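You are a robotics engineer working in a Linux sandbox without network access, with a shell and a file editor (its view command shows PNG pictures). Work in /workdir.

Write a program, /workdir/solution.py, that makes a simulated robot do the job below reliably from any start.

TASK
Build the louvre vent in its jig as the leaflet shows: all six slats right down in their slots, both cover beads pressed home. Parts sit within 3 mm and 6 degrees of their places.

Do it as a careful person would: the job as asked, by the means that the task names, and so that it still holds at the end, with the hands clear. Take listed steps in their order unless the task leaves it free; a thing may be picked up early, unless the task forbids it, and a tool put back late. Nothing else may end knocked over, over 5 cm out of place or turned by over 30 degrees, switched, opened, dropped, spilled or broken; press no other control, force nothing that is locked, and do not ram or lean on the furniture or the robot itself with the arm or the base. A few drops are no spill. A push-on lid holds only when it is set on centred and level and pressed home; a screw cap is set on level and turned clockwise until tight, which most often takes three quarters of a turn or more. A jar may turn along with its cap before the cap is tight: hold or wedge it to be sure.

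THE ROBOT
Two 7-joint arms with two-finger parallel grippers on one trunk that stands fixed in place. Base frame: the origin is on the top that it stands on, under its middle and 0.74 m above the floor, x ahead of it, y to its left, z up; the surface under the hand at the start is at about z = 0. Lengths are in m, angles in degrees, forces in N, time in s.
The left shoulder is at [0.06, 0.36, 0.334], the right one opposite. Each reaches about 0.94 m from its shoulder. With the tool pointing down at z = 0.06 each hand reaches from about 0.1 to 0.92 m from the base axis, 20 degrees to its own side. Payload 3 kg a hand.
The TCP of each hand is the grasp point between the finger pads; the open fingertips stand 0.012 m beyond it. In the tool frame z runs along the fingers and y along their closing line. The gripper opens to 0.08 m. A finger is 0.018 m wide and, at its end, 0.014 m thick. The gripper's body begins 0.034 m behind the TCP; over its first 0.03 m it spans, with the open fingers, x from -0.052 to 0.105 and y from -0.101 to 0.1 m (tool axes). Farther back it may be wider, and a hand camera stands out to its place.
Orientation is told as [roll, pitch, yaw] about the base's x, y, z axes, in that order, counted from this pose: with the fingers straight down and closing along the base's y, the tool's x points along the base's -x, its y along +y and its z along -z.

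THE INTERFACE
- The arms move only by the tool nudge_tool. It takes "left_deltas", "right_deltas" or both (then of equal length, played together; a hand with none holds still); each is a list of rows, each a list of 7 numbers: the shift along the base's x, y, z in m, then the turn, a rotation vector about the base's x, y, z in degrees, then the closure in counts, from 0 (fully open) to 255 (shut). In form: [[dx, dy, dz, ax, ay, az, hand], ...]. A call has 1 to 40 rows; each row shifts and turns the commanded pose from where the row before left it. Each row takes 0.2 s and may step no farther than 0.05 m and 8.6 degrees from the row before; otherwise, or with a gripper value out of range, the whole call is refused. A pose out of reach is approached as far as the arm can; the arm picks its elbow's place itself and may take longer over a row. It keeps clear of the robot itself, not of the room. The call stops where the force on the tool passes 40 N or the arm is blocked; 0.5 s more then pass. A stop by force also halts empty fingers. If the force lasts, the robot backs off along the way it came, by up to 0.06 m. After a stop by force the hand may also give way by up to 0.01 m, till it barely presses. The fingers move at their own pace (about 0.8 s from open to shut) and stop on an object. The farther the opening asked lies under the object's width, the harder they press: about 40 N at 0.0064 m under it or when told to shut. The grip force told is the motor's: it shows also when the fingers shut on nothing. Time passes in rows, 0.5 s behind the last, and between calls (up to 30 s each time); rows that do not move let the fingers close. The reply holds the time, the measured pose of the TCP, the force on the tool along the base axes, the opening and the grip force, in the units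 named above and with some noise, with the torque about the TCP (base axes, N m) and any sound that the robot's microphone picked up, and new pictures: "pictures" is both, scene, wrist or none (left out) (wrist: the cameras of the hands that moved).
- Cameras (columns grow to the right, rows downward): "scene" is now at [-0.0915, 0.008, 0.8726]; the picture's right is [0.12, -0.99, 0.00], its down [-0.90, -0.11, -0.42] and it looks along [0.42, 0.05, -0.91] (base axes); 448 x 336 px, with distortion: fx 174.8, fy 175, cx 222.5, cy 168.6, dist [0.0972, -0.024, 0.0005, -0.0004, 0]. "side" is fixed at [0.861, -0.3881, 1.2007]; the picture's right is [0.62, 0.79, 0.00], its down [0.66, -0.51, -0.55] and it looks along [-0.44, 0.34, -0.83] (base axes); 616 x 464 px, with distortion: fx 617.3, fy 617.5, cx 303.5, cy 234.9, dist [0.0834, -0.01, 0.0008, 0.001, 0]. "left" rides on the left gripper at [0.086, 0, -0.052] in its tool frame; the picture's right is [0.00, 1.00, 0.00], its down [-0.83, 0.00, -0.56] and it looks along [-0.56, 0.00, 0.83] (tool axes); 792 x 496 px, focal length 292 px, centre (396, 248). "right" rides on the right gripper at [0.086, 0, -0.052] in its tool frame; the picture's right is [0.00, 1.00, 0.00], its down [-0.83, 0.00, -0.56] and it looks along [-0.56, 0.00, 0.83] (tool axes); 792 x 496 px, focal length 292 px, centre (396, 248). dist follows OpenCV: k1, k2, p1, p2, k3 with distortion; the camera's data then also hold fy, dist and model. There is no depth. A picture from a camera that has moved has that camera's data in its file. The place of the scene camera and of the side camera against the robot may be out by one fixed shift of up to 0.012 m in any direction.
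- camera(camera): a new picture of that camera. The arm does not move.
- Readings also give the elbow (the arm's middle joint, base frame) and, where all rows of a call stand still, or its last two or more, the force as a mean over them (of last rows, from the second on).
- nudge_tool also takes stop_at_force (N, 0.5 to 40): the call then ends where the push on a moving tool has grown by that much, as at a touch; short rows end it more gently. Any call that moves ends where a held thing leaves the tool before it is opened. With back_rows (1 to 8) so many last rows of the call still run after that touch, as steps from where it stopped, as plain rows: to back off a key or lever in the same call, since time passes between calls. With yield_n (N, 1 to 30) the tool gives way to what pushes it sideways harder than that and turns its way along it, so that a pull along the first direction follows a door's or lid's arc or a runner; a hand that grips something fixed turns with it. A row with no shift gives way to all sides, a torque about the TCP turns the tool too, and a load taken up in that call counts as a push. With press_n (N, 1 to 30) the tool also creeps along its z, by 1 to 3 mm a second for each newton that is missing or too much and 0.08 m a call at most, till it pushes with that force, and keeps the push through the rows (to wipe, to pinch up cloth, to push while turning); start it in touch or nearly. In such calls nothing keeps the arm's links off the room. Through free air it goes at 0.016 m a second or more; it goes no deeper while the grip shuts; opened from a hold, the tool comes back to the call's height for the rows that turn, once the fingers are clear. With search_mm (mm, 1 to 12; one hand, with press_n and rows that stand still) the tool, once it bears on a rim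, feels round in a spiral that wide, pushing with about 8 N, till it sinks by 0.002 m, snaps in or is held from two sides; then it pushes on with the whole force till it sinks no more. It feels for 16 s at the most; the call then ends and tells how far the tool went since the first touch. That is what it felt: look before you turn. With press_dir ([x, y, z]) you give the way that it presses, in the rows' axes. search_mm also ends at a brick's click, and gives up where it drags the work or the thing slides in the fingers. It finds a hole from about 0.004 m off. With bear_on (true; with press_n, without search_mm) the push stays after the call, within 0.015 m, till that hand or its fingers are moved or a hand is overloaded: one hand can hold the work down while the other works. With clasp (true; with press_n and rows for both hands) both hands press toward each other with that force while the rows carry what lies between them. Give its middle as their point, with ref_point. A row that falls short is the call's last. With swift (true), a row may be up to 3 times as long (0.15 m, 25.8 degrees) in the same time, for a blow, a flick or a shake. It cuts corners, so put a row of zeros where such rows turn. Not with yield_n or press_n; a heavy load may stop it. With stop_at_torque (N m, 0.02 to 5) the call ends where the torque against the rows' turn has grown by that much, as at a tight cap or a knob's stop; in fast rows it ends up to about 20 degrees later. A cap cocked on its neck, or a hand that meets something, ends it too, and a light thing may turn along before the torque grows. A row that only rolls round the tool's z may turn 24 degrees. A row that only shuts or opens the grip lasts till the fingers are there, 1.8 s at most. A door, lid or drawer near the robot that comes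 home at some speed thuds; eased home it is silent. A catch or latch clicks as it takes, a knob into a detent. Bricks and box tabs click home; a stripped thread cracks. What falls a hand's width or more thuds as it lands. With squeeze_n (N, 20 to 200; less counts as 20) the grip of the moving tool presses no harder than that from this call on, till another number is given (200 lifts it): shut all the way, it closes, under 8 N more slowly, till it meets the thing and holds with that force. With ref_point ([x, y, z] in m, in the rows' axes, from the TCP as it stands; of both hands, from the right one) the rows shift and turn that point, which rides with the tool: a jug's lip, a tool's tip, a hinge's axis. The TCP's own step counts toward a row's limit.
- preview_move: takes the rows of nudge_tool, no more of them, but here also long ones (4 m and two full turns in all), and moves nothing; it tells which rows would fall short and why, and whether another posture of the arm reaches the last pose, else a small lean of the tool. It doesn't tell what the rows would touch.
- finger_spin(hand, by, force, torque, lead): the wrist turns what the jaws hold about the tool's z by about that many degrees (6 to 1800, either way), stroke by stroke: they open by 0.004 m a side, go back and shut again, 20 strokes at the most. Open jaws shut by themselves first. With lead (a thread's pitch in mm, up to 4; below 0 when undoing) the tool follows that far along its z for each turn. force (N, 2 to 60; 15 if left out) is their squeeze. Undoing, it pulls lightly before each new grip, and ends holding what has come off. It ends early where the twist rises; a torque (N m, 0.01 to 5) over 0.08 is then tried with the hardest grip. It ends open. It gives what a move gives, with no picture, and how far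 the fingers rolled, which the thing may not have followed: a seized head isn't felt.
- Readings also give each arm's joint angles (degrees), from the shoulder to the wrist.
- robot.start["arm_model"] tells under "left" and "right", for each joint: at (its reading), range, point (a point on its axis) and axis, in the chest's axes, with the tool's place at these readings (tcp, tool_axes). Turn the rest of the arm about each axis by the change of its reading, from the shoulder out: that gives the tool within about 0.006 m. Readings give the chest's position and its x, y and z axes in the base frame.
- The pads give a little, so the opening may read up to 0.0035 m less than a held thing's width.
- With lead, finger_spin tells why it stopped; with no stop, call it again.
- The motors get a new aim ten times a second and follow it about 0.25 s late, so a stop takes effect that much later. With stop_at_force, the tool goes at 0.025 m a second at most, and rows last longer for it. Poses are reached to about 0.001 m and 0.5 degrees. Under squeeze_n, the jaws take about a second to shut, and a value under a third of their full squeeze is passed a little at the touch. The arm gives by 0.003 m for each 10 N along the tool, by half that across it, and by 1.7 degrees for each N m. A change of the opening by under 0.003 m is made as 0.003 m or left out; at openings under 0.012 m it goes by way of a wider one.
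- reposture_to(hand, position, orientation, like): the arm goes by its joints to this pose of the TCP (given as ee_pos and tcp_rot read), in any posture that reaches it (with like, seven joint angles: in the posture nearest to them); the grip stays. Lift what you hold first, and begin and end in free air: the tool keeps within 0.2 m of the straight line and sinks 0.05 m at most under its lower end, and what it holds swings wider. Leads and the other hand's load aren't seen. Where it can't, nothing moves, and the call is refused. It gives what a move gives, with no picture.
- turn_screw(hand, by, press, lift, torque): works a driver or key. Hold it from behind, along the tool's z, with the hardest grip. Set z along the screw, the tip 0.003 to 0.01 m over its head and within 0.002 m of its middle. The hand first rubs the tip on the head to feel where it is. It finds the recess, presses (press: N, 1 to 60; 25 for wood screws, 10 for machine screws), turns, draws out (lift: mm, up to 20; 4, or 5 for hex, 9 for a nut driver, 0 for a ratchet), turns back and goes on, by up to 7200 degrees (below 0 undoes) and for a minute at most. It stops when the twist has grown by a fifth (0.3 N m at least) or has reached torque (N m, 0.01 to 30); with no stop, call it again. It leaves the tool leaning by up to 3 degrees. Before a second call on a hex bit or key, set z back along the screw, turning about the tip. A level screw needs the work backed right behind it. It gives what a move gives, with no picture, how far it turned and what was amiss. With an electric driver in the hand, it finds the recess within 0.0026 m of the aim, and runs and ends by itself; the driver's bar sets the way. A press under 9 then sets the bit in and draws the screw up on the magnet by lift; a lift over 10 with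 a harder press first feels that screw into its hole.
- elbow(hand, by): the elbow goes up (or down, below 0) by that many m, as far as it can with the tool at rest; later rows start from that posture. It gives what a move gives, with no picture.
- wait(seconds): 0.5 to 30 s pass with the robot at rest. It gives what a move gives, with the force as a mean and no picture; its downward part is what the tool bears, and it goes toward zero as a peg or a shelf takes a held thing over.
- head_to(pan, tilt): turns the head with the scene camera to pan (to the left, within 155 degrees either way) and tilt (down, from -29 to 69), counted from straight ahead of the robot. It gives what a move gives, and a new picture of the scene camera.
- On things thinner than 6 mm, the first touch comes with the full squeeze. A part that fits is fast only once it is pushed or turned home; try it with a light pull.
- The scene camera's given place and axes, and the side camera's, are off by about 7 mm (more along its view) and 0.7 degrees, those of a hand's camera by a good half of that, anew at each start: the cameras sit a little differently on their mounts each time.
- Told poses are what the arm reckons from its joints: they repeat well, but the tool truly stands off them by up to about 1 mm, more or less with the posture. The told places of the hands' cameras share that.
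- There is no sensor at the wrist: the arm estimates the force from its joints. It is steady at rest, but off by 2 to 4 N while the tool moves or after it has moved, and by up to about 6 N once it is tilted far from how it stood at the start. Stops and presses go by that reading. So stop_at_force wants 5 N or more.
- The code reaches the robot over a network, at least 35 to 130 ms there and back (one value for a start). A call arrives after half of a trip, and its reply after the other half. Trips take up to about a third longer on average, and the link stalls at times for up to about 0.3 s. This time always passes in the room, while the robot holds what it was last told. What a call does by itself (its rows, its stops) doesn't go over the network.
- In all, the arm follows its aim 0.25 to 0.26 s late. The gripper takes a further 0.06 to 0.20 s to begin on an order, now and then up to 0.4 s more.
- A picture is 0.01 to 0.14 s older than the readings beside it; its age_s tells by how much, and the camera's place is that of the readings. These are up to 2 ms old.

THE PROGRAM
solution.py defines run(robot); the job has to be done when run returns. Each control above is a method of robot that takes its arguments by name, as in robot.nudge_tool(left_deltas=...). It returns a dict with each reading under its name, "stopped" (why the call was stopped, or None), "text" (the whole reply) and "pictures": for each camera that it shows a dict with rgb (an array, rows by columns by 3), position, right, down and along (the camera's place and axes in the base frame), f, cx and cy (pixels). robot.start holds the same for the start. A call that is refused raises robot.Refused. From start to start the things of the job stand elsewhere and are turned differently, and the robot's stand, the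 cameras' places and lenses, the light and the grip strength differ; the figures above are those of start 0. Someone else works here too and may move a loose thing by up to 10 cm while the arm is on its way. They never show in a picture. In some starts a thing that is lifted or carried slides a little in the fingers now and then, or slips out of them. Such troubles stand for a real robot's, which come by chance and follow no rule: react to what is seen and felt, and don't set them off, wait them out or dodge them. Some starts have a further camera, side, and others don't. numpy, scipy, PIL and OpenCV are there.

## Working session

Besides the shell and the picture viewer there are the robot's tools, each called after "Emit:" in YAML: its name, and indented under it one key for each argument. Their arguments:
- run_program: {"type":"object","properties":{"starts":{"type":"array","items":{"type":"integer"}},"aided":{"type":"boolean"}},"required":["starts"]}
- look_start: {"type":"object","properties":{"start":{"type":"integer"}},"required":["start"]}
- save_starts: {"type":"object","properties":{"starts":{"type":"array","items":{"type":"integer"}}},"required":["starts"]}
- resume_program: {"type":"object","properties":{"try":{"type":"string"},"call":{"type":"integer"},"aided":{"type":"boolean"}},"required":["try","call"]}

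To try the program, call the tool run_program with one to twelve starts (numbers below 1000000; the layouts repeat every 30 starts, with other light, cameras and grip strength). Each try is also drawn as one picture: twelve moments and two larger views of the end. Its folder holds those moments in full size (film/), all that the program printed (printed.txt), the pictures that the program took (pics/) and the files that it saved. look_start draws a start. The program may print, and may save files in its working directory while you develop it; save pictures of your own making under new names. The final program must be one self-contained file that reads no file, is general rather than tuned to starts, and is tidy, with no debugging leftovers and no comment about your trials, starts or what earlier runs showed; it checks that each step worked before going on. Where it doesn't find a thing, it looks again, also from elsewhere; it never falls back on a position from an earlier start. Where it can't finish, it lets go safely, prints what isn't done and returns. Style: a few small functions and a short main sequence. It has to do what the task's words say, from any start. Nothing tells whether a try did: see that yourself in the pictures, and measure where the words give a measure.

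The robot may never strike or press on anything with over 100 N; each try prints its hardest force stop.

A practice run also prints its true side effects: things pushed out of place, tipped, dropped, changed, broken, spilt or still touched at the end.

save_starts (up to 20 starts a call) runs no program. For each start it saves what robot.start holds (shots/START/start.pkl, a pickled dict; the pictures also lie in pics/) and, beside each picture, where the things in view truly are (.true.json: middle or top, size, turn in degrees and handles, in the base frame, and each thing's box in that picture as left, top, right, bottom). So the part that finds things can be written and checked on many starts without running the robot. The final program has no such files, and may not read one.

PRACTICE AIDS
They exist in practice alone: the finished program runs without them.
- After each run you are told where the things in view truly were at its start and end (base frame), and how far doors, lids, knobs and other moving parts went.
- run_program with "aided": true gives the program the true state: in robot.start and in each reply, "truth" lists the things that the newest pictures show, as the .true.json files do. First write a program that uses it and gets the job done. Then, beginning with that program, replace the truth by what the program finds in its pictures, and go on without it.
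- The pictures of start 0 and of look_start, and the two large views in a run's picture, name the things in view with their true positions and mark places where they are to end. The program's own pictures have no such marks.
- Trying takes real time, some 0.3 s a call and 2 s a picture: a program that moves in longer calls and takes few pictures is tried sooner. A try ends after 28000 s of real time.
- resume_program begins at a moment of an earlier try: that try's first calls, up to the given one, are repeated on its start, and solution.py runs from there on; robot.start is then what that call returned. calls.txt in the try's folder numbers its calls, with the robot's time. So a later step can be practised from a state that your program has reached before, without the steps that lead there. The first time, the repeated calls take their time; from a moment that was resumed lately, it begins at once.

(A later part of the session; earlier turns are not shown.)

View /workdir/dev/t.png

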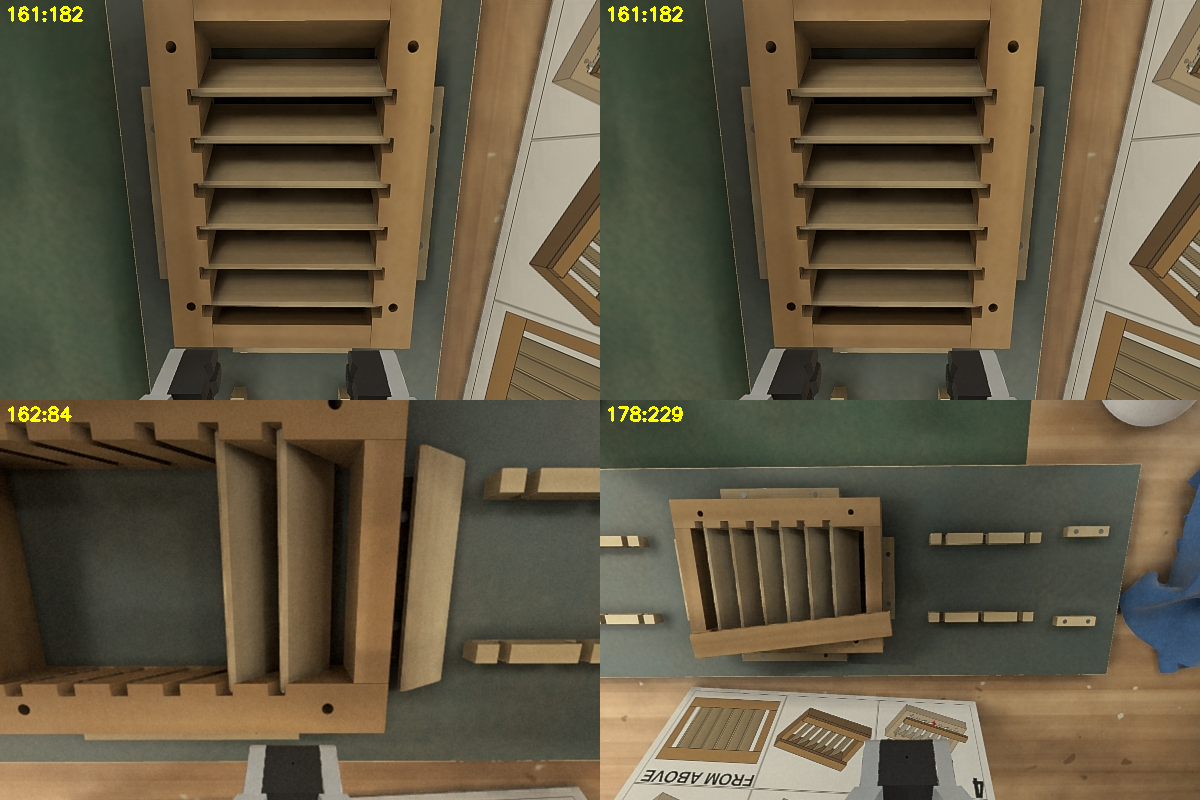

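```bash
cd /workdir/dev; ls; cat src/main.py
```

```text
br.sh
devtail.py
drops.py
ed.py
exp10.py
exp11.py
exp2.py
exp3.py
exp4.py
exp5.py
exp6.py
exp7.py
exp8.py
exp9.py
exp_tail.py
fit.png
fit.py
kin.py
leaf.png
lg.sh
lib.py
m_scene.png
m_side.png
mk.sh
mk10.sh
mkres.py
mont.py
multi.py
pr.sh
pv.sh
rail.png
sheet.py
show.py
src
stats_tail.py
summ.py
t.png
t1.py
t10.py
t11.py
t12.py
t13.py
t14.py
t2.py
t3.py
t4.py
t5.py
t6.py
t7.py
t8.py
t9.py
tile.py
tv.py
v.py
zoom.py
zoom2.py
"""Builds the louvre vent: six slats into the frame's sloping slots, then a cover bead onto each rail."""
import contextlib
import itertools

import cv2
import numpy as np
from scipy.optimize import least_squares
from scipy.spatial.transform import Rotation

# The kit, in metres. The frame's origin is the middle of its top face, its slots slope down toward +y.
# Slats and beads have their origin in the middle, x along their length and y across the faces that are gripped.
FRAME_TOP = 0.056
FRAME_OUTER, FRAME_INNER = (0.089, 0.118), (0.059, 0.099)
SLOTS = 0.0567 - 0.029 * np.arange(6)
SLOT_MOUTH, SLOT_DEPTH = 0.00935, 0.007
HOLE, HOLE_RADIUS = (0.074, 0.085), 0.00315
BOARD_TOP, BOARD_EDGE = -0.036, 0.1325
RACK_TOP, NOTCH_DEPTH = BOARD_TOP + 0.015, 0.012
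INNER_NOTCH, BEAD_BLOCKS = 0.195, 0.37

CELL = 0.002


def pose(at=(0, 0, 0), roll=0, pitch=0, yaw=0):
    m = np.eye(4)
    m[:3, :3] = Rotation.from_euler("xyz", [roll, pitch, yaw], degrees=True).as_matrix()
    m[:3, 3] = at
    return m


def shifted(m, by):
    """The pose moved by six numbers: mm along and degrees about its own axes."""
    step = pose(np.asarray(by[:3]) / 1000)
    step[:3, :3] = Rotation.from_rotvec(by[3:], degrees=True).as_matrix()
    return m @ step


def offset(a, b):
    """The six numbers that shift pose a to pose b."""
    d = np.linalg.inv(a) @ b
    return np.r_[d[:3, 3] * 1000, Rotation.from_matrix(d[:3, :3]).as_rotvec(degrees=True)]


def apply(m, points):
    return np.asarray(points) @ m[:3, :3].T + m[:3, 3]


def raised(m, height):
    return pose((0, 0, height)) @ m


def distance(a, b):
    return np.linalg.norm(a[:3, 3] - b[:3, 3])


def heading(m):
    return np.degrees(np.arctan2(m[1, 0], m[0, 0]))


def level(m, toward=0):
    """The pose set level, and turned end for end if that brings its yaw nearer to toward."""
    return pose(m[:3, 3], yaw=toward + (heading(m) - toward + 90) % 180 - 90)


class View:
    """A hand camera's picture; mount is the correction to the camera's told place."""

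    def __init__(self, picture, mount):
        colour = cv2.GaussianBlur(picture["rgb"].astype(np.float32), (0, 0), 0.7)
        red, _, blue = colour.transpose(2, 0, 1)
        self.shade = np.log(cv2.GaussianBlur(colour, (0, 0), 0.7) + 20)
        self.wood = red - 0.7 * blue
        self.tint = (red - blue) / (red + blue + 150)
        self.told = pose(picture["position"])
        axes = np.column_stack([picture[k] for k in ("right", "down", "along")])
        self.told[:3, :3] = Rotation.from_matrix(axes).as_matrix()
        self.lens = np.array([[picture["f"], 0, picture["cx"] - 0.5], [0, picture["f"], picture["cy"] - 0.5], [0, 0, 1]])
        self.finger_row = picture["cy"] + 0.21 * picture["f"]
        self.mount = mount

    def matrix(self, body):
        return self.lens @ (np.linalg.inv(shifted(self.told, self.mount)) @ body)[:3]

    def project(self, body, points):
        m = self.matrix(body)
        p = points @ m[:, :3].T + m[:, 3]
        return p[:, :2] / np.maximum(p[:, 2:], 1e-3)

    def on_plane(self, image, plane, cells):
        """The image as it falls on the plane, so many cells to each side of its origin; rows run along x."""
        grid = np.array([[0, CELL, -cells * CELL], [CELL, 0, -cells * CELL], [0, 0, 0], [0, 0, 1]])
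        return cv2.warpPerspective(image, self.matrix(plane) @ grid, (2 * cells + 1,) * 2,
                                   flags=cv2.INTER_LINEAR | cv2.WARP_INVERSE_MAP, borderMode=cv2.BORDER_REPLICATE)


def along_edges(edges, spacing, least):
    """Points along straight edges, at least so many on each, and the edges' directions."""
    points, directions = [], []
    for a, b in np.asarray(edges, float):
        length = np.linalg.norm(b - a)
        if length > 0.0025:
            inset, n = min(spacing / length, 1 / 3), max(least, int(length / spacing))
            points += [a + (b - a) * t for t in np.linspace(inset, 1 - inset, n)]
            directions += [(b - a) / length] * n
    return np.array(points), np.array(directions)


def frame_outline():
    """The edges of the frame's top face, each with the wood on its left as seen from above."""
    (ox, oy), (ix, iy), half = FRAME_OUTER, FRAME_INNER, SLOT_MOUTH / 2
    rail = [p for y in SLOTS for p in ((ix, y + half), (ix + SLOT_DEPTH, y + half), (ix + SLOT_DEPTH, y - half), (ix, y - half))]
    rail = [(ix, iy)] + rail + [(ix, -iy)]
    loops = [[(ox, oy), (-ox, oy), (-ox, -oy), (ox, -oy)], rail + [(-x, y) for x, y in rail[::-1]]]
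    points, directions = along_edges([((*a, 0), (*b, 0)) for loop in loops for a, b in zip(loop, loop[1:] + loop[:1])], 0.004, 2)
    a = np.linspace(0, 2 * np.pi, 12, endpoint=False)
    ring, tangents = np.c_[np.cos(a), np.sin(a), 0 * a], np.c_[np.sin(a), -np.cos(a), 0 * a]
    holes = [HOLE_RADIUS * ring + (sx * HOLE[0], sy * HOLE[1], 0) for sx in (-1, 1) for sy in (-1, 1)]
    return np.vstack([points] + holes), np.vstack([directions] + [tangents] * 4)


class Frame:
    half = (*FRAME_OUTER, 0)
    edges = frame_outline()

    def outline(self, view, body):
        return self.edges


class Part:
    """A wooden box with chamfered edges; berth is where the middle of its underside is put in the rack."""

    def __init__(self, name, half, chamfer, berth):
        self.name, self.half, self.berth = name, np.array(half), berth
        self.corners = np.array([(self.half - chamfer * (1 - face)) * signs
                                 for face in np.eye(3) for signs in itertools.product((-1, 1), repeat=3)])

    def rolled(self, quarters):
        """Its half sizes after so many quarter turns about its length."""
        return self.half[[0, 2, 1]] if quarters % 2 else self.half

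    def outline(self, view, body):
        hull = cv2.convexHull(view.project(body, self.corners).astype(np.float32), clockwise=True, returnPoints=False)[:, 0]
        return along_edges(np.stack([self.corners[hull], self.corners[np.roll(hull, -1)]], 1), 0.003, 6)


FRAME = Frame()
SLAT = Part("slat", (0.0655, 0.003, 0.020), 0.0015, (0, INNER_NOTCH, RACK_TOP - NOTCH_DEPTH))
BEAD = Part("bead", (0.118, 0.015, 0.0055), 0.0005, (0.015, INNER_NOTCH + 0.03, RACK_TOP))


def find_edges(view, shape, body, reach):
    """For the outline's points in sight: where the wood ends within reach pixels of each, and whether it does."""
    points, directions = shape.outline(view, body)
    at = view.project(body, points)
    tangent = view.project(body, points + 1e-4 * directions) - at
    tangent /= np.linalg.norm(tangent, axis=1, keepdims=True) + 1e-9
    normal = tangent[:, ::-1] * (-1, 1)
    steps = np.arange(-reach - 1, reach + 1.1, 0.5)
    lines = at[:, None] + steps[:, None] * normal[:, None]
    profile = sum(cv2.remap(view.wood, (lines + k * tangent[:, None]).astype(np.float32), None, cv2.INTER_LINEAR,
                            borderMode=cv2.BORDER_REPLICATE) for k in (-1.5, 0, 1.5)) / 3
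    drop = profile[:, :-2] - profile[:, 2:]
    best = np.argmax(drop[:, 1:-1], axis=1)
    before, peak, after = (drop[np.arange(len(at)), best + k] for k in range(3))
    found = steps[best + 2] + 0.25 * (before - after) / np.minimum(before - 2 * peak + after, -1e-6)
    seen = np.all((at > 4) & (at < (view.wood.shape[1] - 5, view.finger_row)), axis=1)
    sharp = (peak > 3) & (peak >= before) & (peak >= after)
    return points[seen], normal[seen], (at + found[:, None] * normal)[seen], sharp[seen]


def fit(views, shape, guess, slack, reaches=(8, 4, 2, 2), calibrate=False):
    """Lays the shape's outline on the edges in the pictures. Gives its pose and the share of the outline that is borne out.

    slack is how far the guess may be off (mm, degrees). With calibrate, the views' common mount is fitted too.
    """
    x = np.r_[np.zeros(6), views[0].mount if calibrate else []]
    scale = np.r_[slack, [4, 4, 8, 0.5, 0.5, 0.5]][:len(x)]

    def misses(x):
        if calibrate:
            views[0].mount[:] = x[6:]
        body = shifted(guess, x[:6])
        return np.concatenate([((v.project(body, p) - at) * n).sum(1)[ok] for v, (p, n, at, ok) in zip(views, edges)])

    for reach in reaches:
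        edges = [find_edges(v, shape, shifted(guess, x[:6]), reach) for v in views]
        soft = reach / 4
        x = least_squares(lambda x: np.r_[0.4 * np.arctan(misses(x) / soft), x / scale], x, x_scale=scale, max_nfev=12).x
    return shifted(guess, x[:6]), np.sum(np.abs(misses(x)) < 1) / max(sum(len(e[0]) for e in edges), 20)


def ends_seen(view, part, body):
    """For each end of the part, whether the wood in the picture ends there; that tells it from longer things."""
    points, normal, at, sharp = find_edges(view, part, body, 2)
    axis = np.subtract(*view.project(body, 0.01 * np.array([(1, 0, 0), (-1, 0, 0)])))
    close = sharp & (np.abs(((view.project(body, points) - at) * normal).sum(1)) < 1.5)
    ends = [end * normal @ axis > 0.8 * np.linalg.norm(axis) for end in (-1, 1)]
    return [np.sum(close & end) >= max(3, 0.4 * np.sum(end)) for end in ends]


def summits(score, least):
    return np.argwhere((score == cv2.dilate(score, np.ones((15, 15)))) & (score > least))


def strongest(peaks, half, around, reach):
    """Those of the scored poses that lie within reach of around and not on top of a better one, best first."""
    found = []
    for _, peak in sorted(peaks, key=lambda p: -p[0]):
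        apart = all(np.any(np.abs(offset(f, peak)[:2]) > 1000 * np.array(half[:2]) + 20) for f in found)
        if apart and np.all(np.abs(offset(around, peak)[:2]) < 1000 * np.array(reach)):
            found.append(peak)
    return found


def search(view, half, around, reach, yaws, count=1):
    """The poses within reach (x, y) of around, at its height, where a wooden rectangle of this half size stands out most."""
    rim, margin = 3, 9
    hx, hy = (int(round(h / CELL)) for h in half[:2])
    n, pad = int(max(reach) / CELL), max(hx, hy) + margin
    cuts = np.linspace(-hx, hx, 5).astype(int)

    def mean(x0, x1, y0, y1):
        (x0, x1), (y0, y1) = sorted((x0, x1)), sorted((y0, y1))
        s = [sums[pad + i:pad + i + 2 * n + 1, pad + j:pad + j + 2 * n + 1] for i in (x0, x1) for j in (y0, y1)]
        return (s[0] - s[1] - s[2] + s[3]) / ((x1 - x0) * (y1 - y0))

    peaks = []
    for yaw in yaws:
        plane = around @ pose(yaw=yaw)
        sums = cv2.integral(view.on_plane(view.tint, plane, n + pad))
        sides = [mean(s * (hx - rim), s * hx, -hy, hy) - mean(s * hx, s * (hx + margin), -hy, hy) for s in (-1, 1)]
        sides += [mean(a, b, s * (hy - rim), s * hy) - mean(a, b, s * hy, s * (hy + margin)) for s in (-1, 1) for a, b in zip(cuts, cuts[1:])]
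        score = (np.min(sides, 0) + 0.5 * np.mean(sides, 0)).astype(np.float32)
        peaks += [(score[i, j], plane @ pose(((i - n - 0.5) * CELL, (j - n - 0.5) * CELL, 0))) for i, j in summits(score, 0.04)]
    return strongest(peaks, half, around, reach)[:count]


def evidence(views, plane, cells):
    """How well the views agree, cell by cell, that the plane holds an edge along x, an edge along y, or plain wood."""
    def of(view):
        image = view.on_plane(view.shade, plane, cells)
        slopes = (cv2.blur(cv2.Sobel(image, -1, 1, 0, ksize=1), (1, 7)), cv2.blur(cv2.Sobel(image, -1, 0, 1, ksize=1), (3, 1)))
        along, across = (cv2.dilate(np.minimum(4 * np.abs(slope).max(2), 1), np.ones((3, 3))) for slope in slopes)
        return along, across, np.minimum(-along, np.clip(5 * (image[..., 0] - image[..., 2]), 0, 1) - 1)

    return np.mean([of(view) for view in views], 0)


def survey(views, half, around, reach):
    """The poses of wooden faces of this half size that lie, level or aslant, on or a little above the plane around."""
    hx, hy, layer = *half[:2], 2 * CELL
    n, pad, layers = int(max(reach) / CELL), int(hx / CELL) + 3, 17
    marks = [[(x * hx, y * hy, 0) for x in np.linspace(-0.85, 0.85, 8) for y in (-1, 1)],
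             [(x * hx, y * hy, 0) for x in (-1, 1) for y in (-0.6, 0, 0.6)],
             [(x * hx, y * hy, 0) for x in np.linspace(-0.8, 0.8, 5) for y in (-0.55, 0, 0.55)]]
    slants = [pose((0, 0, k * layer), roll, np.degrees(np.arcsin(rise / hx)))
              for k in range(1, 13) for roll in range(-60, 61, 15) for rise in (-0.02, -0.01, 0, 0.01, 0.02)]
    slants = [(slant, [np.round(apply(slant, m) / (CELL, CELL, layer)).astype(int) for m in marks]) for slant in slants]
    slants = [(slant, cells) for slant, cells in slants if all(0 <= k < layers for k in np.vstack(cells)[:, 2])]
    peaks = []
    for yaw in np.arange(-90, 90, 0.2 / hx):
        plane = around @ pose(yaw=yaw)
        volume = np.array([evidence(views, raised(plane, k * layer), n + pad) for k in range(layers)])
        scores = np.array([sum(weight * sum(volume[k, kind, pad + i:, pad + j:][:2 * n + 1, :2 * n + 1] for i, j, k in cells[kind])
                               for kind, weight in enumerate((1 / 24, 1 / 18, 1 / 15))) for _, cells in slants])
        peaks += [(scores[:, i, j].max(), plane @ pose(((i - n) * CELL, (j - n) * CELL, 0)) @ slants[scores[:, i, j].argmax()][0])
                  for i, j in summits(scores.max(0), 0.4)]
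    return strongest(peaks, half, around, reach)[:6]


def guesses(views, part, around, reach):
    """Where a loose part may be: first what stands out from the board, flat or on edge, then what the views agree on."""
    flat = int(part.half[2] > part.half[1])
    for quarters, top in ((flat, 0.023), (1 - flat, 2 * max(part.half[1:]) + 0.005)):
        half = part.rolled(quarters)
        for face in search(views[-1], half, raised(around, top), reach, np.arange(-90, 90, 0.2 / half[0]), count=2):
            yield face @ pose((0, 0, -half[2]), roll=90 * quarters)
    for face in survey(views, part.rolled(flat), around, reach):
        yield face @ pose((0, 0, -min(part.half)), roll=90 * flat)


def can_lie(views, part, body, frame):
    """Whether the pose is clear of the board and the frame's wood, and the views bear out the ends that are over the board."""
    local = np.linalg.inv(frame) @ body
    middle = np.abs(local[:2, 3])
    in_frame = local[2, 3] < 0 and all(middle < FRAME_OUTER) and any(middle > FRAME_INNER)
    in_board = apply(local, part.corners)[:, 2].min() < BOARD_TOP - 0.006
    seen = np.sum([ends_seen(view, part, body) for view in views], 0) >= 2
    beyond = np.abs(apply(local, [(end * part.half[0], 0, 0) for end in (-1, 1)])[:, 0]) > BOARD_EDGE - 0.012
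    return any(seen) and all(seen | beyond) and not in_frame and not in_board


def pick_out(views, part, around, reach, frame, taken):
< truncated lines 351-517 >
....pose


def find_frame(hand):
    for place in ((0.35, 0), (0.35, 0.2 * hand.sign), (0.35, -0.2 * hand.sign), (0.5, 0)):
        around = pose((*place, FRAME_TOP))
        for rough in search(hand.look(around, 0.38), FRAME.half, around, (0.15, 0.3), range(-90, 90, 3), count=2):
            view = hand.look(rough, 0.32)
            for guess in search(view, FRAME.half, rough, (0.03, 0.03), range(-4, 5)):
                fits = [fit([view], FRAME, guess @ pose(yaw=yaw), [8, 8, 12, 0.3, 0.3, 2], (12, 8, 4, 2, 2)) for yaw in (0, 180)]
                frame, support = max(fits, key=lambda f: f[1])
                if support > 0.6:
                    return frame, view
    raise Trouble("the frame is not to be seen")


def calibrate(hand):
    """Finds the frame, and how the hand's camera sits on its mount, from views turned and tilted about the frame."""
    def refit():
        flat = pose((*frame[:2, 3], FRAME_TOP), yaw=heading(frame))
        return fit(views, FRAME, flat, [8, 8, 1, 0.1, 0.1, 2], (14, 8, 4, 2, 2), calibrate=True)

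    hand.mount[:] = 0
    frame, view = find_frame(hand)
    views, s = [view], hand.sign
    frame, support = refit()
    for turn in (pose((0, 0.12 * s, 0.02)), pose((0, 0, 0.02), yaw=-30 * s), pose(yaw=-90 * s), pose(roll=28)):
        views.append(hand.look(level(frame) @ turn, 0.2))
        frame, support = refit()
    if support < 0.6:
        raise Trouble(f"the {hand.side} camera's views of the frame do not agree")
    hand.frame = frame


def refresh(hand, view):
    """Follows the frame, which has some play in its jig."""
    frame, support = fit([view], FRAME, hand.frame, [2, 2, 1, 0.03, 0.03, 0.5], (12, 6, 3, 2))
    if support > 0.35:
        hand.frame = frame


def find_slat(hand):
    """The nearest slat that stands upright in or on this hand's rack, or None."""
    around = hand.spot(0, 0.25, RACK_TOP - NOTCH_DEPTH + SLAT.half[2] + 0.018)
    for height in (0.2, 0.3):
        found = search(hand.look(around, height), SLAT.half, around, (0.04, 0.1), range(-9, 10, 3), count=4)
        for rough in sorted(found, key=lambda g: abs(offset(hand.frame, g)[1])):
            view = hand.look(rough, 0.175)
            for guess, lift in itertools.product(search(view, SLAT.half, rough, (0.04, 0.016), range(-3, 4)), (0, NOTCH_DEPTH)):
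                slat, support = fit([view], SLAT, raised(guess, lift - 0.018), [8, 3, 1, 0.5, 0.3, 2])
                if support > 0.45 and all(ends_seen(view, SLAT, slat)):
                    return slat
    return None


def slat_in_slot(frame, slot, proud=0):
    return frame @ pose((0, SLOTS[slot], 0), roll=45) @ pose((0, 0, proud - 0.0238))


def slat_at_mouth(frame, slot, back):
    """A slat leaning less than its slot, back by this much from where its edge wedges in the slot's mouth."""
    lean = 31
    skew = np.radians(45 - lean)
    wedge = 0.0015 + (SLOT_MOUTH * np.sqrt(0.5) - 2 * SLAT.half[1] * np.cos(skew)) / np.sin(skew)
    lip = np.array([0, SLOTS[slot] + SLOT_MOUTH / 2, 0]) + back * np.sqrt(0.5) * np.array([0, -1, 1])
    return frame @ pose(lip, roll=lean) @ pose((0, -SLAT.half[1], SLAT.half[2] - wedge))


def facing(m):
    """The pose of a part, turned end for end if its x points back at the robot."""
    return m if m[0, 0] > 0 else m @ pose(yaw=180)


def look_at_slot(hand, slot):
    """How far the slat in the slot stands proud at its higher end, or None if the slot is empty."""
    view = hand.look(level(hand.frame @ pose((0, SLOTS[slot], 0))), 0.18)
    refresh(hand, view)
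    guesses = [slat_in_slot(hand.frame, slot, proud) for proud in np.arange(0, 0.036, 0.004)]
    slat, support = max((fit([view], SLAT, guess, [0.1, 0.1, 3, 0.1, 2, 0.1], (4, 2, 2)) for guess in guesses), key=lambda f: f[1])
    off = offset(guesses[0], slat)
    return off[2] / 1000 + SLAT.half[0] * abs(np.radians(off[4])) if support > 0.25 else None


def insert_slat(hand, slot):
    """Sets a slat's lower edge in the slot's mouth and lets it slide down."""
    def at(back, aside=0):
        return pose((aside, 0.0004, 0)) @ facing(slat_at_mouth(hand.frame, slot, back)) @ grip

    slat = find_slat(hand)
    if slat is None:
        raise Trouble("no upright slat is to be seen")
    grip = hand.take(raised(level(slat @ pose((0, 0, 0.018))), -0.018), SLAT_GRIP, 2 * SLAT.half[1])
    view = hand.view_from(pose((0.014, 0, 0.012)) @ at(0.016) @ pose(pitch=3))
    refresh(hand, view)
    slat, _ = fit([view], SLAT, hand.pose @ np.linalg.inv(grip), [0.1, 2, 0.7, 0.3, 0.1, 0.3], (10, 5, 2, 2))
    grip = np.linalg.inv(slat) @ hand.pose
    for back, aside in ((0.016, 0), (0.011, -0.0012), (0.011, 0.0012)):
        hand.move(at(back, aside), pace=0.02)
        hand.step(at(0, aside), pace=0.001, stop_at_force=6)
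        if hand.miss(at(0, aside)) < 4.5:
            hand.let_go()
            hand.rest(2)
            if not hand.shut(2 * SLAT.half[1]):
                return hand.rise(0.03)
    hand.move(at(0.016), pace=0.004)
    raise Trouble("the slat does not enter its slot")


def push_slat(hand, slot, proud):
    """Pushes the slat down along its slot with the shut fingertips."""
    top = pose((0, 0.003, SLAT.half[2] + 0.001))
    start, end = (level(slat_in_slot(hand.frame, slot, p) @ top) @ FINGERTIPS for p in (proud + 0.01, -0.002))
    hand.shut()
    hand.move(raised(start, 0.02))
    hand.move(start, pace=0.01)
    hand.step(end, pace=0.0015, stop_at_force=10)
    hand.rise(0.03)


def fit_slat(hand, slot):
    proud = look_at_slot(hand, slot)
    if proud is None:
        insert_slat(hand, slot)
        proud = look_at_slot(hand, slot)
    if proud is not None and proud > 0.0018:
        push_slat(hand, slot, proud)
        proud = look_at_slot(hand, slot)
    if proud is None or proud > 0.0018:
        raise Trouble("the slat is not down in its slot")


def find_loose(hand, part, places, taken):
    """The pose of a part that lies near one of these places and away from the taken poses, or None."""
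    def look_round(spot, margin, reach):
        views = [hand.look(spot @ pose((0, aside, 0)), 2.2 * (part.half[0] + margin)) for aside in (0.08, -0.08, 0)]
        return views, pick_out(views, part, raised(spot, FRAME_TOP + BOARD_TOP - spot[2, 3]), reach, hand.spot(), taken)

    for x, y in places:
        views, body = look_round(hand.spot(x, y, BOARD_TOP), 0.06, (0.1, 0.13))
        if body is not None:
            views, body = look_round(level(body, -30 * hand.sign), 0.015, (0.02, 0.02))
        if body is not None:
            body = body @ pose(roll=180 * (body[2, 2] < 0))
            return body @ pose(roll=180 * (part is BEAD and dowels_on_top(views, body)))
    return None


def roll_of(body):
    return np.degrees(np.arctan2(body[2, 1], body[2, 2]))


def beside_frame(hand, body):
    """Whether a part lies low down between the frame and the rack, or next to a rail."""
    x, y, z = np.abs(offset(hand.spot(), body)[:3]) / 1000
    return body[2, 3] < FRAME_TOP - 0.01 and (x > FRAME_OUTER[0] or y > FRAME_OUTER[1]) and y < INNER_NOTCH - 0.01


def way_out(hand, part, body):
    """How far a part has to slide for the fingers at its far end to be clear of the frame and the bead, as x, y, z."""
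    walls = [(hand.spot(), FRAME_OUTER)] if beside_frame(hand, body) else []
    walls += [(hand.spot(0, BEAD_BLOCKS), BEAD.half[:2])] if part is SLAT else []
    fingers = apply(body @ pose(roll=-roll_of(body)), [(part.half[0] - END_GRIP - 0.013, y, 0) for y in np.linspace(-0.045, 0.045, 7)])
    for way in np.outer(np.arange(0, 0.15, 0.004), np.round(body[:3, 0]) * (1, 1, 0)):
        if all(np.any(np.abs(fingers + way - wall[:3, 3])[:, :2] > half, axis=1).all() for wall, half in walls):
            return way
    return np.zeros(3)


def draw_out(hand, part, body, way):
    """Slides a part by the fingertips on its upper side."""
    x, y, z = apply(body, (part.half[0] - 0.03, 0, 0))
    above, lowest = (pose((x, y, height), yaw=heading(body)) @ FINGERTIPS for height in (z + 0.04, FRAME_TOP + BOARD_TOP - 0.0006))
    hand.shut()
    hand.move(above)
    if hand.step(lowest, pace=0.002, stop_at_force=9):
        hand.step(pose(way * (1 + 0.008 / np.linalg.norm(way))) @ hand.pose, pace=0.003, press_n=8, press_dir=[0, 0, -1])
    hand.rise(0.06)


def take_by_end(hand, part, body, quarters):
    """Picks up a part, however it is rolled, at its far or its raised end. Gives the hand's pose against it, roll aside."""
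    half, unrolled = part.rolled(quarters), body @ pose(roll=-roll_of(body))
    along = (-1 if body[2, 0] < -0.15 else 1) * (half[0] - END_GRIP)
    shoulder = apply(body @ pose(roll=-90 * quarters), [(along, side * half[1], half[2]) for side in (-1, 1)])[:, 2].min()
    tips = max(shoulder - min(2 * half[2] - 0.0005, 0.01), FRAME_TOP + BOARD_TOP + 0.0005)
    target = pose((*apply(body, (along, 0, 0))[:2], tips + 0.0134), pitch=10, yaw=heading(body))
    return hand.take(unrolled, np.linalg.inv(unrolled) @ target, 2 * half[1], settle=15)


def hand_over(hand, grip, half, berth):
    """The other hand takes the part over by its other two sides, so that it has these half sizes, and sets it down."""
    other, end = hand.partner, np.sign(grip[0, 3])
    offered = pose((hand.frame[0, 3] + 0.07 + 0.05 * end - grip[0, 3], 0, 0.17), roll=-45 * hand.sign)
    turned, other_grip = offered @ pose(roll=90 * hand.sign), pose((grip[0, 3] - 0.1 * end, 0, 0.6 * half[2]), pitch=20 if end < 0 else 0)
    hand.move(offered @ grip)
    other.move(turned @ pose((0, 0, 0.15)) @ other_grip)
    other.grasp(turned @ other_grip, 2 * half[1], way=pose(0.05 * turned[:3, 2]))
    other.safe_place = other.spot(berth[0], -berth[1], berth[2] + half[2]) @ other_grip
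    hand.let_go()
    hand.move(hand.aim @ pose((0, 0, 0.1)), pace=0.02)
    hand.park()
    other.set_down()
    other.park()


def put_in_rack(hand, part, body):
    """Brings a loose part to the rack. One that lies flat on a wrong side is stood on edge, a bead on edge is let tip over."""
    quarters = round(roll_of(body) / 90)
    half, grip = part.rolled(quarters), take_by_end(hand, part, body, quarters)
    if quarters and half[1] > half[2]:
        hand_over(hand, grip, part.rolled(quarters + 1), part.berth)
    else:
        hand.safe_place = hand.spot(*part.berth) @ pose((0, 0, half[2]), roll=-30 * quarters) @ grip
        hand.set_down()


def retrieve(hand, part, body):
    """Puts a loose part in the rack, or only slides it to where it can be gripped; tells whether it is in the rack."""
    way = way_out(hand, part, body)
    if way.any():
        draw_out(hand, part, body, way)
    else:
        put_in_rack(hand, part, body)
    return not way.any()


def recover_slat(hand):
    """Brings a fallen slat back to the rack: at once from the frame, from elsewhere when the rack is empty and leaves room."""
    places = PLACES if find_slat(hand) is None else [(0, 0)]
    homes = [slat_in_slot(hand.frame, slot) for slot in range(len(SLOTS))]
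    for _ in range(TRIES):
        slat = find_loose(hand, SLAT, places, homes)
        if slat is None or retrieve(hand, SLAT, slat):
            return
        x, y = offset(hand.spot(), slat)[:2] / 1000
        places = [(x + 0.05, y * hand.sign)] + places


def find_bead(hand, rail):
    """A bead that lies level with its dowels down; one that doesn't is laid so in the rack first."""
    for _ in range(TRIES):
        bead = find_loose(hand, BEAD, PLACES, [bead_on_rail(hand, -rail)])
        if bead is None:
            break
        if abs(roll_of(bead)) < 8 and abs(bead[2, 0]) < 0.03 and not beside_frame(hand, bead):
            return level(bead, -30 * hand.sign)
        retrieve(hand, BEAD, bead)
    raise Trouble("no bead is to be had")


def bead_on_rail(hand, rail):
    return level(hand.frame @ pose((rail * HOLE[0], 0, BEAD.half[2]), yaw=90), -90 * hand.sign)


def place_bead(hand, bead, rail):
    """Sets a bead on the rail with both dowels in their holes."""
    def held(view):
        return fit([view], BEAD, hand.pose @ np.linalg.inv(grip), [0.1, 2, 3, 0.1, 2, 1], (10, 5, 2, 2))[0]

    grip = hand.take(bead, BEAD_GRIP, 2 * BEAD.half[1])
    hand.move(hand.spot(0, 0.12, 0.06) @ grip)
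    for _ in range(3):
        view = hand.view_from(raised(bead_on_rail(hand, rail), 0.028) @ grip @ pose(pitch=3))
        refresh(hand, view)
        grip = np.linalg.inv(held(view)) @ hand.pose
        home = bead_on_rail(hand, rail)
        hand.move(raised(home, 0.013) @ grip, pace=0.02)
        hand.step(raised(home, 0.002) @ grip, pace=0.001, stop_at_force=5)
        if offset(home, hand.pose @ np.linalg.inv(grip))[2] > 3.5:
            hand.rest(5, press_n=8, press_dir=[0, 0, -1], search_mm=3)
        off = offset(home, held(hand.view()))
        if hand.snapped or off[2] + 1000 * HOLE[1] * abs(np.radians(off[4])) < 5:
            hand.let_go()
            return hand.rise(0.035)
        hand.rise(0.012)
    raise Trouble("the bead's dowels do not find their holes")


def press_bead(hand, rail):
    """Presses on the bead's middle with the shut fingertips until it snaps home."""
    touch = bead_on_rail(hand, rail) @ pose((0, 0, BEAD.half[2])) @ FINGERTIPS
    hand.shut()
    hand.move(raised(touch, 0.012))
    hand.step(raised(touch, -0.016), pace=0.001, stop_at_force=30)
    hand.rise(0.035)
    if not hand.snapped:
        raise Trouble("the bead has not snapped home")


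def fit_bead(hand, rail):
    if not hand.snapped:
        refresh(hand, hand.look(hand.spot() @ pose(yaw=-90 * hand.sign), 0.2))
        bead = find_bead(hand, rail)
        if distance(bead, bead_on_rail(hand, rail)) > 0.005:
            place_bead(hand, bead, rail)
    press_bead(hand, rail)


def attempt(step, hand, *args):
    """Runs a step with the other arm out of the way, and tells whether it has worked."""
    try:
        hand.partner.park()
        step(hand, *args)
        return True
    except (Trouble, hand.robot.Refused) as trouble:
        print(f"{step.__name__}: {trouble}")
        for arm in 2 * sorted((hand, hand.partner), key=lambda h: h.held_width):
            arm.park()
        return False


def keep_trying(step, hand, *args, remedy=None):
    for _ in range(TRIES):
        if attempt(step, hand, *args):
            return True
        if remedy:
            attempt(remedy, hand)
    return False


def run(robot):
    left, right = Hand(robot, "left"), Hand(robot, "right")
    left.partner, right.partner = right, left
    to_do = [(f"measuring with the {hand.side} hand", None, calibrate, hand) for hand in (right, left)]
    to_do += [(f"slat {slot + 1}", recover_slat, fit_slat, left if slot < 3 else right, slot) for slot in range(6)]
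    to_do += [("the far bead", None, fit_bead, left, 1), ("the near bead", None, fit_bead, right, -1)]
    right.park()
    while to_do and keep_trying(*to_do[0][2:], remedy=to_do[0][1]):
        to_do.pop(0)
    if to_do:
        print("Not done:", ", ".join(name for name, *_ in to_do))
    left.park()
    right.park()
```

```bash
cd /workdir/dev; sed -n 348,520p src/main.py
```

```text
            self.aim = self.pose
        if self.held_width and self.opening < self.held_width / 2:
            self.held_width = self.opening if self.opening > 0.003 else 0
            raise Trouble("the part has slipped")
        return bool(self.reply["stopped"])

    def rest(self, rows=1, **options):
        return self.send([[0] * 6] * rows, **options)

    def step(self, target, pace=0.04, rest=0, **options):
        """One straight move. It counts from the commanded pose, round which the measured one scatters, in whole tenths of a mm."""
        shift = target[:3, 3] - self.aim[:3, 3]
        turn = Rotation.from_matrix(target[:3, :3] @ self.aim[:3, :3].T).as_rotvec(degrees=True)
        n = int(min(36, max(np.linalg.norm(shift) / pace, np.linalg.norm(turn) / 8) + 1))
        rows = np.diff(np.c_[np.linspace(0, shift, n + 1).round(4), np.linspace(0, turn, n + 1).round(2)], axis=0)
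        stopped = self.send([*rows] + [[0] * 6] * rest, **options)
        self.aim = self.pose if stopped or self.miss(target) > 1.5 else shifted(target, 0.25 * offset(target, self.pose))
        return stopped

    def miss(self, target):
        """How far (mm) the tool, or a point a few cm from it, is off the target."""
        d = offset(self.pose, target)
        return max(np.linalg.norm(d[:3]), np.linalg.norm(d[3:]))

    def move(self, target, **options):
        for _ in range(3):
            if self.step(target, **options):
                raise Trouble(f"the {self.side} hand was stopped on its way")
            if self.miss(target) < 1.5:
                return
        if self.miss(target) > 3:
            raise Trouble(f"the {self.side} hand does not reach its aim")

    def rise(self, height):
        self.move(raised(self.aim, height), pace=0.01)

    def view(self):
        self.rest(2, pictures="wrist")
        return View(self.reply["pictures"][self.side], self.mount)

    def view_from(self, target):
        self.move(target, rest=2, pictures="wrist")
        return View(self.reply["pictures"][self.side], self.mount)

    def look(self, spot, height):
        """A picture from this far along the spot's z, with the spot well clear of the fingers."""
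        return self.view_from(spot @ pose((0, 0, height), pitch=21) @ np.linalg.inv(pose(CAMERA)))

    def spot(self, x=0, y=0, z=0):
        """A level pose, counted from the frame, with y toward this hand's side."""
        return level(self.frame) @ pose((x, y * self.sign, z))

    def shut(self, width=0, settle=0):
        """Shuts the fingers, gives what is between them so many rows to settle, and tells whether it has this width."""
        self.closure = 255
        self.rest()
        if settle:
            self.rest(settle)
        self.held_width = width if width and 0.85 * width - 0.003 < self.opening < width + 0.004 else 0
        return self.held_width > 0

    def let_go(self):
        self.held_width, self.closure = 0, int(255 * max(0, 1 - (self.opening + 0.015) / 0.08))
        self.rest()

    def grasp(self, target, width, settle=0, way=pose((0, 0, 0.04))):
        """Comes in along the way with open fingers, and shuts them on a part of this width."""
        self.closure = int(255 * (1 - (width + 0.02) / 0.08))
        self.move(way @ target, rest=2)
        self.step(target, pace=0.004, stop_at_force=10)
        if self.miss(target) > 5 or not self.shut(width, settle):
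            self.let_go()
            self.move(way @ self.aim, pace=0.01)
            raise Trouble("the fingers did not close on the part")

    def take(self, part, grip, width, settle=0):
        """Picks up the part and gives the hand's pose against it; the pads settle it across its width."""
        self.grasp(part @ grip, width, settle)
        self.safe_place = self.pose
        self.rise(0.065)
        return shifted(grip, offset(part @ grip, self.safe_place) * (1, 0, 1, 0, 1, 0))

    def set_down(self):
        """Lowers what is held to its safe place, feeling a little to each side for a notch."""
        self.move(raised(self.safe_place, 0.065))
        for aside in (0, 0.002, -0.002, 0):
            place = pose((0, aside, -0.001)) @ self.safe_place
            self.move(raised(place, 0.021), pace=0.01)
            self.step(place, pace=0.002, stop_at_force=6)
            if self.miss(place) < 9:
                break
        self.let_go()
        self.rise(0.065)

    def withdraw(self):
        """Gets clear of the work, and takes what is held to a safe place."""
        self.step(raised(self.pose, max(0.02, FRAME_TOP + 0.07 - self.pose[2, 3])), pace=0.01)
        if self.held_width:
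            self.set_down()

    def park(self):
        """Goes up and out to its own side, empty if it can, and straightens the arm if the elbow has wandered."""
        home = pose((0.42, 0.44 * self.sign, 0.34), pitch=17)
        if self.miss(home) < 10 and not self.held_width:
            return
        with contextlib.suppress(Trouble):
            self.withdraw()
        with contextlib.suppress(Trouble, self.robot.Refused):
            self.step(raised(self.pose, max(0, 0.27 - self.pose[2, 3])))
            self.step(home)
            if abs(self.reply[self.side + "_joint angles"][2]) > 25:
                self.read(self.robot.reposture_to(hand=self.side, position=home[:3, 3].tolist(), orientation=[0, 17, 0], like=ELBOW_UP))
                self.aim = self.pose


def find_frame(hand):
    for place in ((0.35, 0), (0.35, 0.2 * hand.sign), (0.35, -0.2 * hand.sign), (0.5, 0)):
        around = pose((*place, FRAME_TOP))
        for rough in search(hand.look(around, 0.38), FRAME.half, around, (0.15, 0.3), range(-90, 90, 3), count=2):
            view = hand.look(rough, 0.32)
            for guess in search(view, FRAME.half, rough, (0.03, 0.03), range(-4, 5)):
                fits = [fit([view], FRAME, guess @ pose(yaw=yaw), [8, 8, 12, 0.3, 0.3, 2], (12, 8, 4, 2, 2)) for yaw in (0, 180)]
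                frame, support = max(fits, key=lambda f: f[1])
                if support > 0.6:
                    return frame, view
    raise Trouble("the frame is not to be seen")


def calibrate(hand):
    """Finds the frame, and how the hand's camera sits on its mount, from views turned and tilted about the frame."""
    def refit():
        flat = pose((*frame[:2, 3], FRAME_TOP), yaw=heading(frame))
        return fit(views, FRAME, flat, [8, 8, 1, 0.1, 0.1, 2], (14, 8, 4, 2, 2), calibrate=True)

    hand.mount[:] = 0
    frame, view = find_frame(hand)
    views, s = [view], hand.sign
    frame, support = refit()
    for turn in (pose((0, 0.12 * s, 0.02)), pose((0, 0, 0.02), yaw=-30 * s), pose(yaw=-90 * s), pose(roll=28)):
        views.append(hand.look(level(frame) @ turn, 0.2))
        frame, support = refit()
    if support < 0.6:
        raise Trouble(f"the {hand.side} camera's views of the frame do not agree")
    hand.frame = frame


def refresh(hand, view):
    """Follows the frame, which has some play in its jig."""
    frame, support = fit([view], FRAME, hand.frame, [2, 2, 1, 0.03, 0.03, 0.5], (12, 6, 3, 2))
    if support > 0.35:
        hand.frame = frame


def find_slat(hand):
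    """The nearest slat that stands upright in or on this hand's rack, or None."""
    around = hand.spot(0, 0.25, RACK_TOP - NOTCH_DEPTH + SLAT.half[2] + 0.018)
    for height in (0.2, 0.3):
        found = search(hand.look(around, height), SLAT.half, around, (0.04, 0.1), range(-9, 10, 3), count=4)
        for rough in sorted(found, key=lambda g: abs(offset(hand.frame, g)[1])):
            view = hand.look(rough, 0.175)
            for guess, lift in itertools.product(search(view, SLAT.half, rough, (0.04, 0.016), range(-3, 4)), (0, NOTCH_DEPTH)):
                slat, support = fit([view], SLAT, raised(guess, lift - 0.018), [8, 3, 1, 0.5, 0.3, 2])
                if support > 0.45 and all(ends_seen(view, SLAT, slat)):
                    return slat
    return None


def slat_in_slot(frame, slot, proud=0):
    return frame @ pose((0, SLOTS[slot], 0), roll=45) @ pose((0, 0, proud - 0.0238))


def slat_at_mouth(frame, slot, back):
    """A slat leaning less than its slot, back by this much from where its edge wedges in the slot's mouth."""
```

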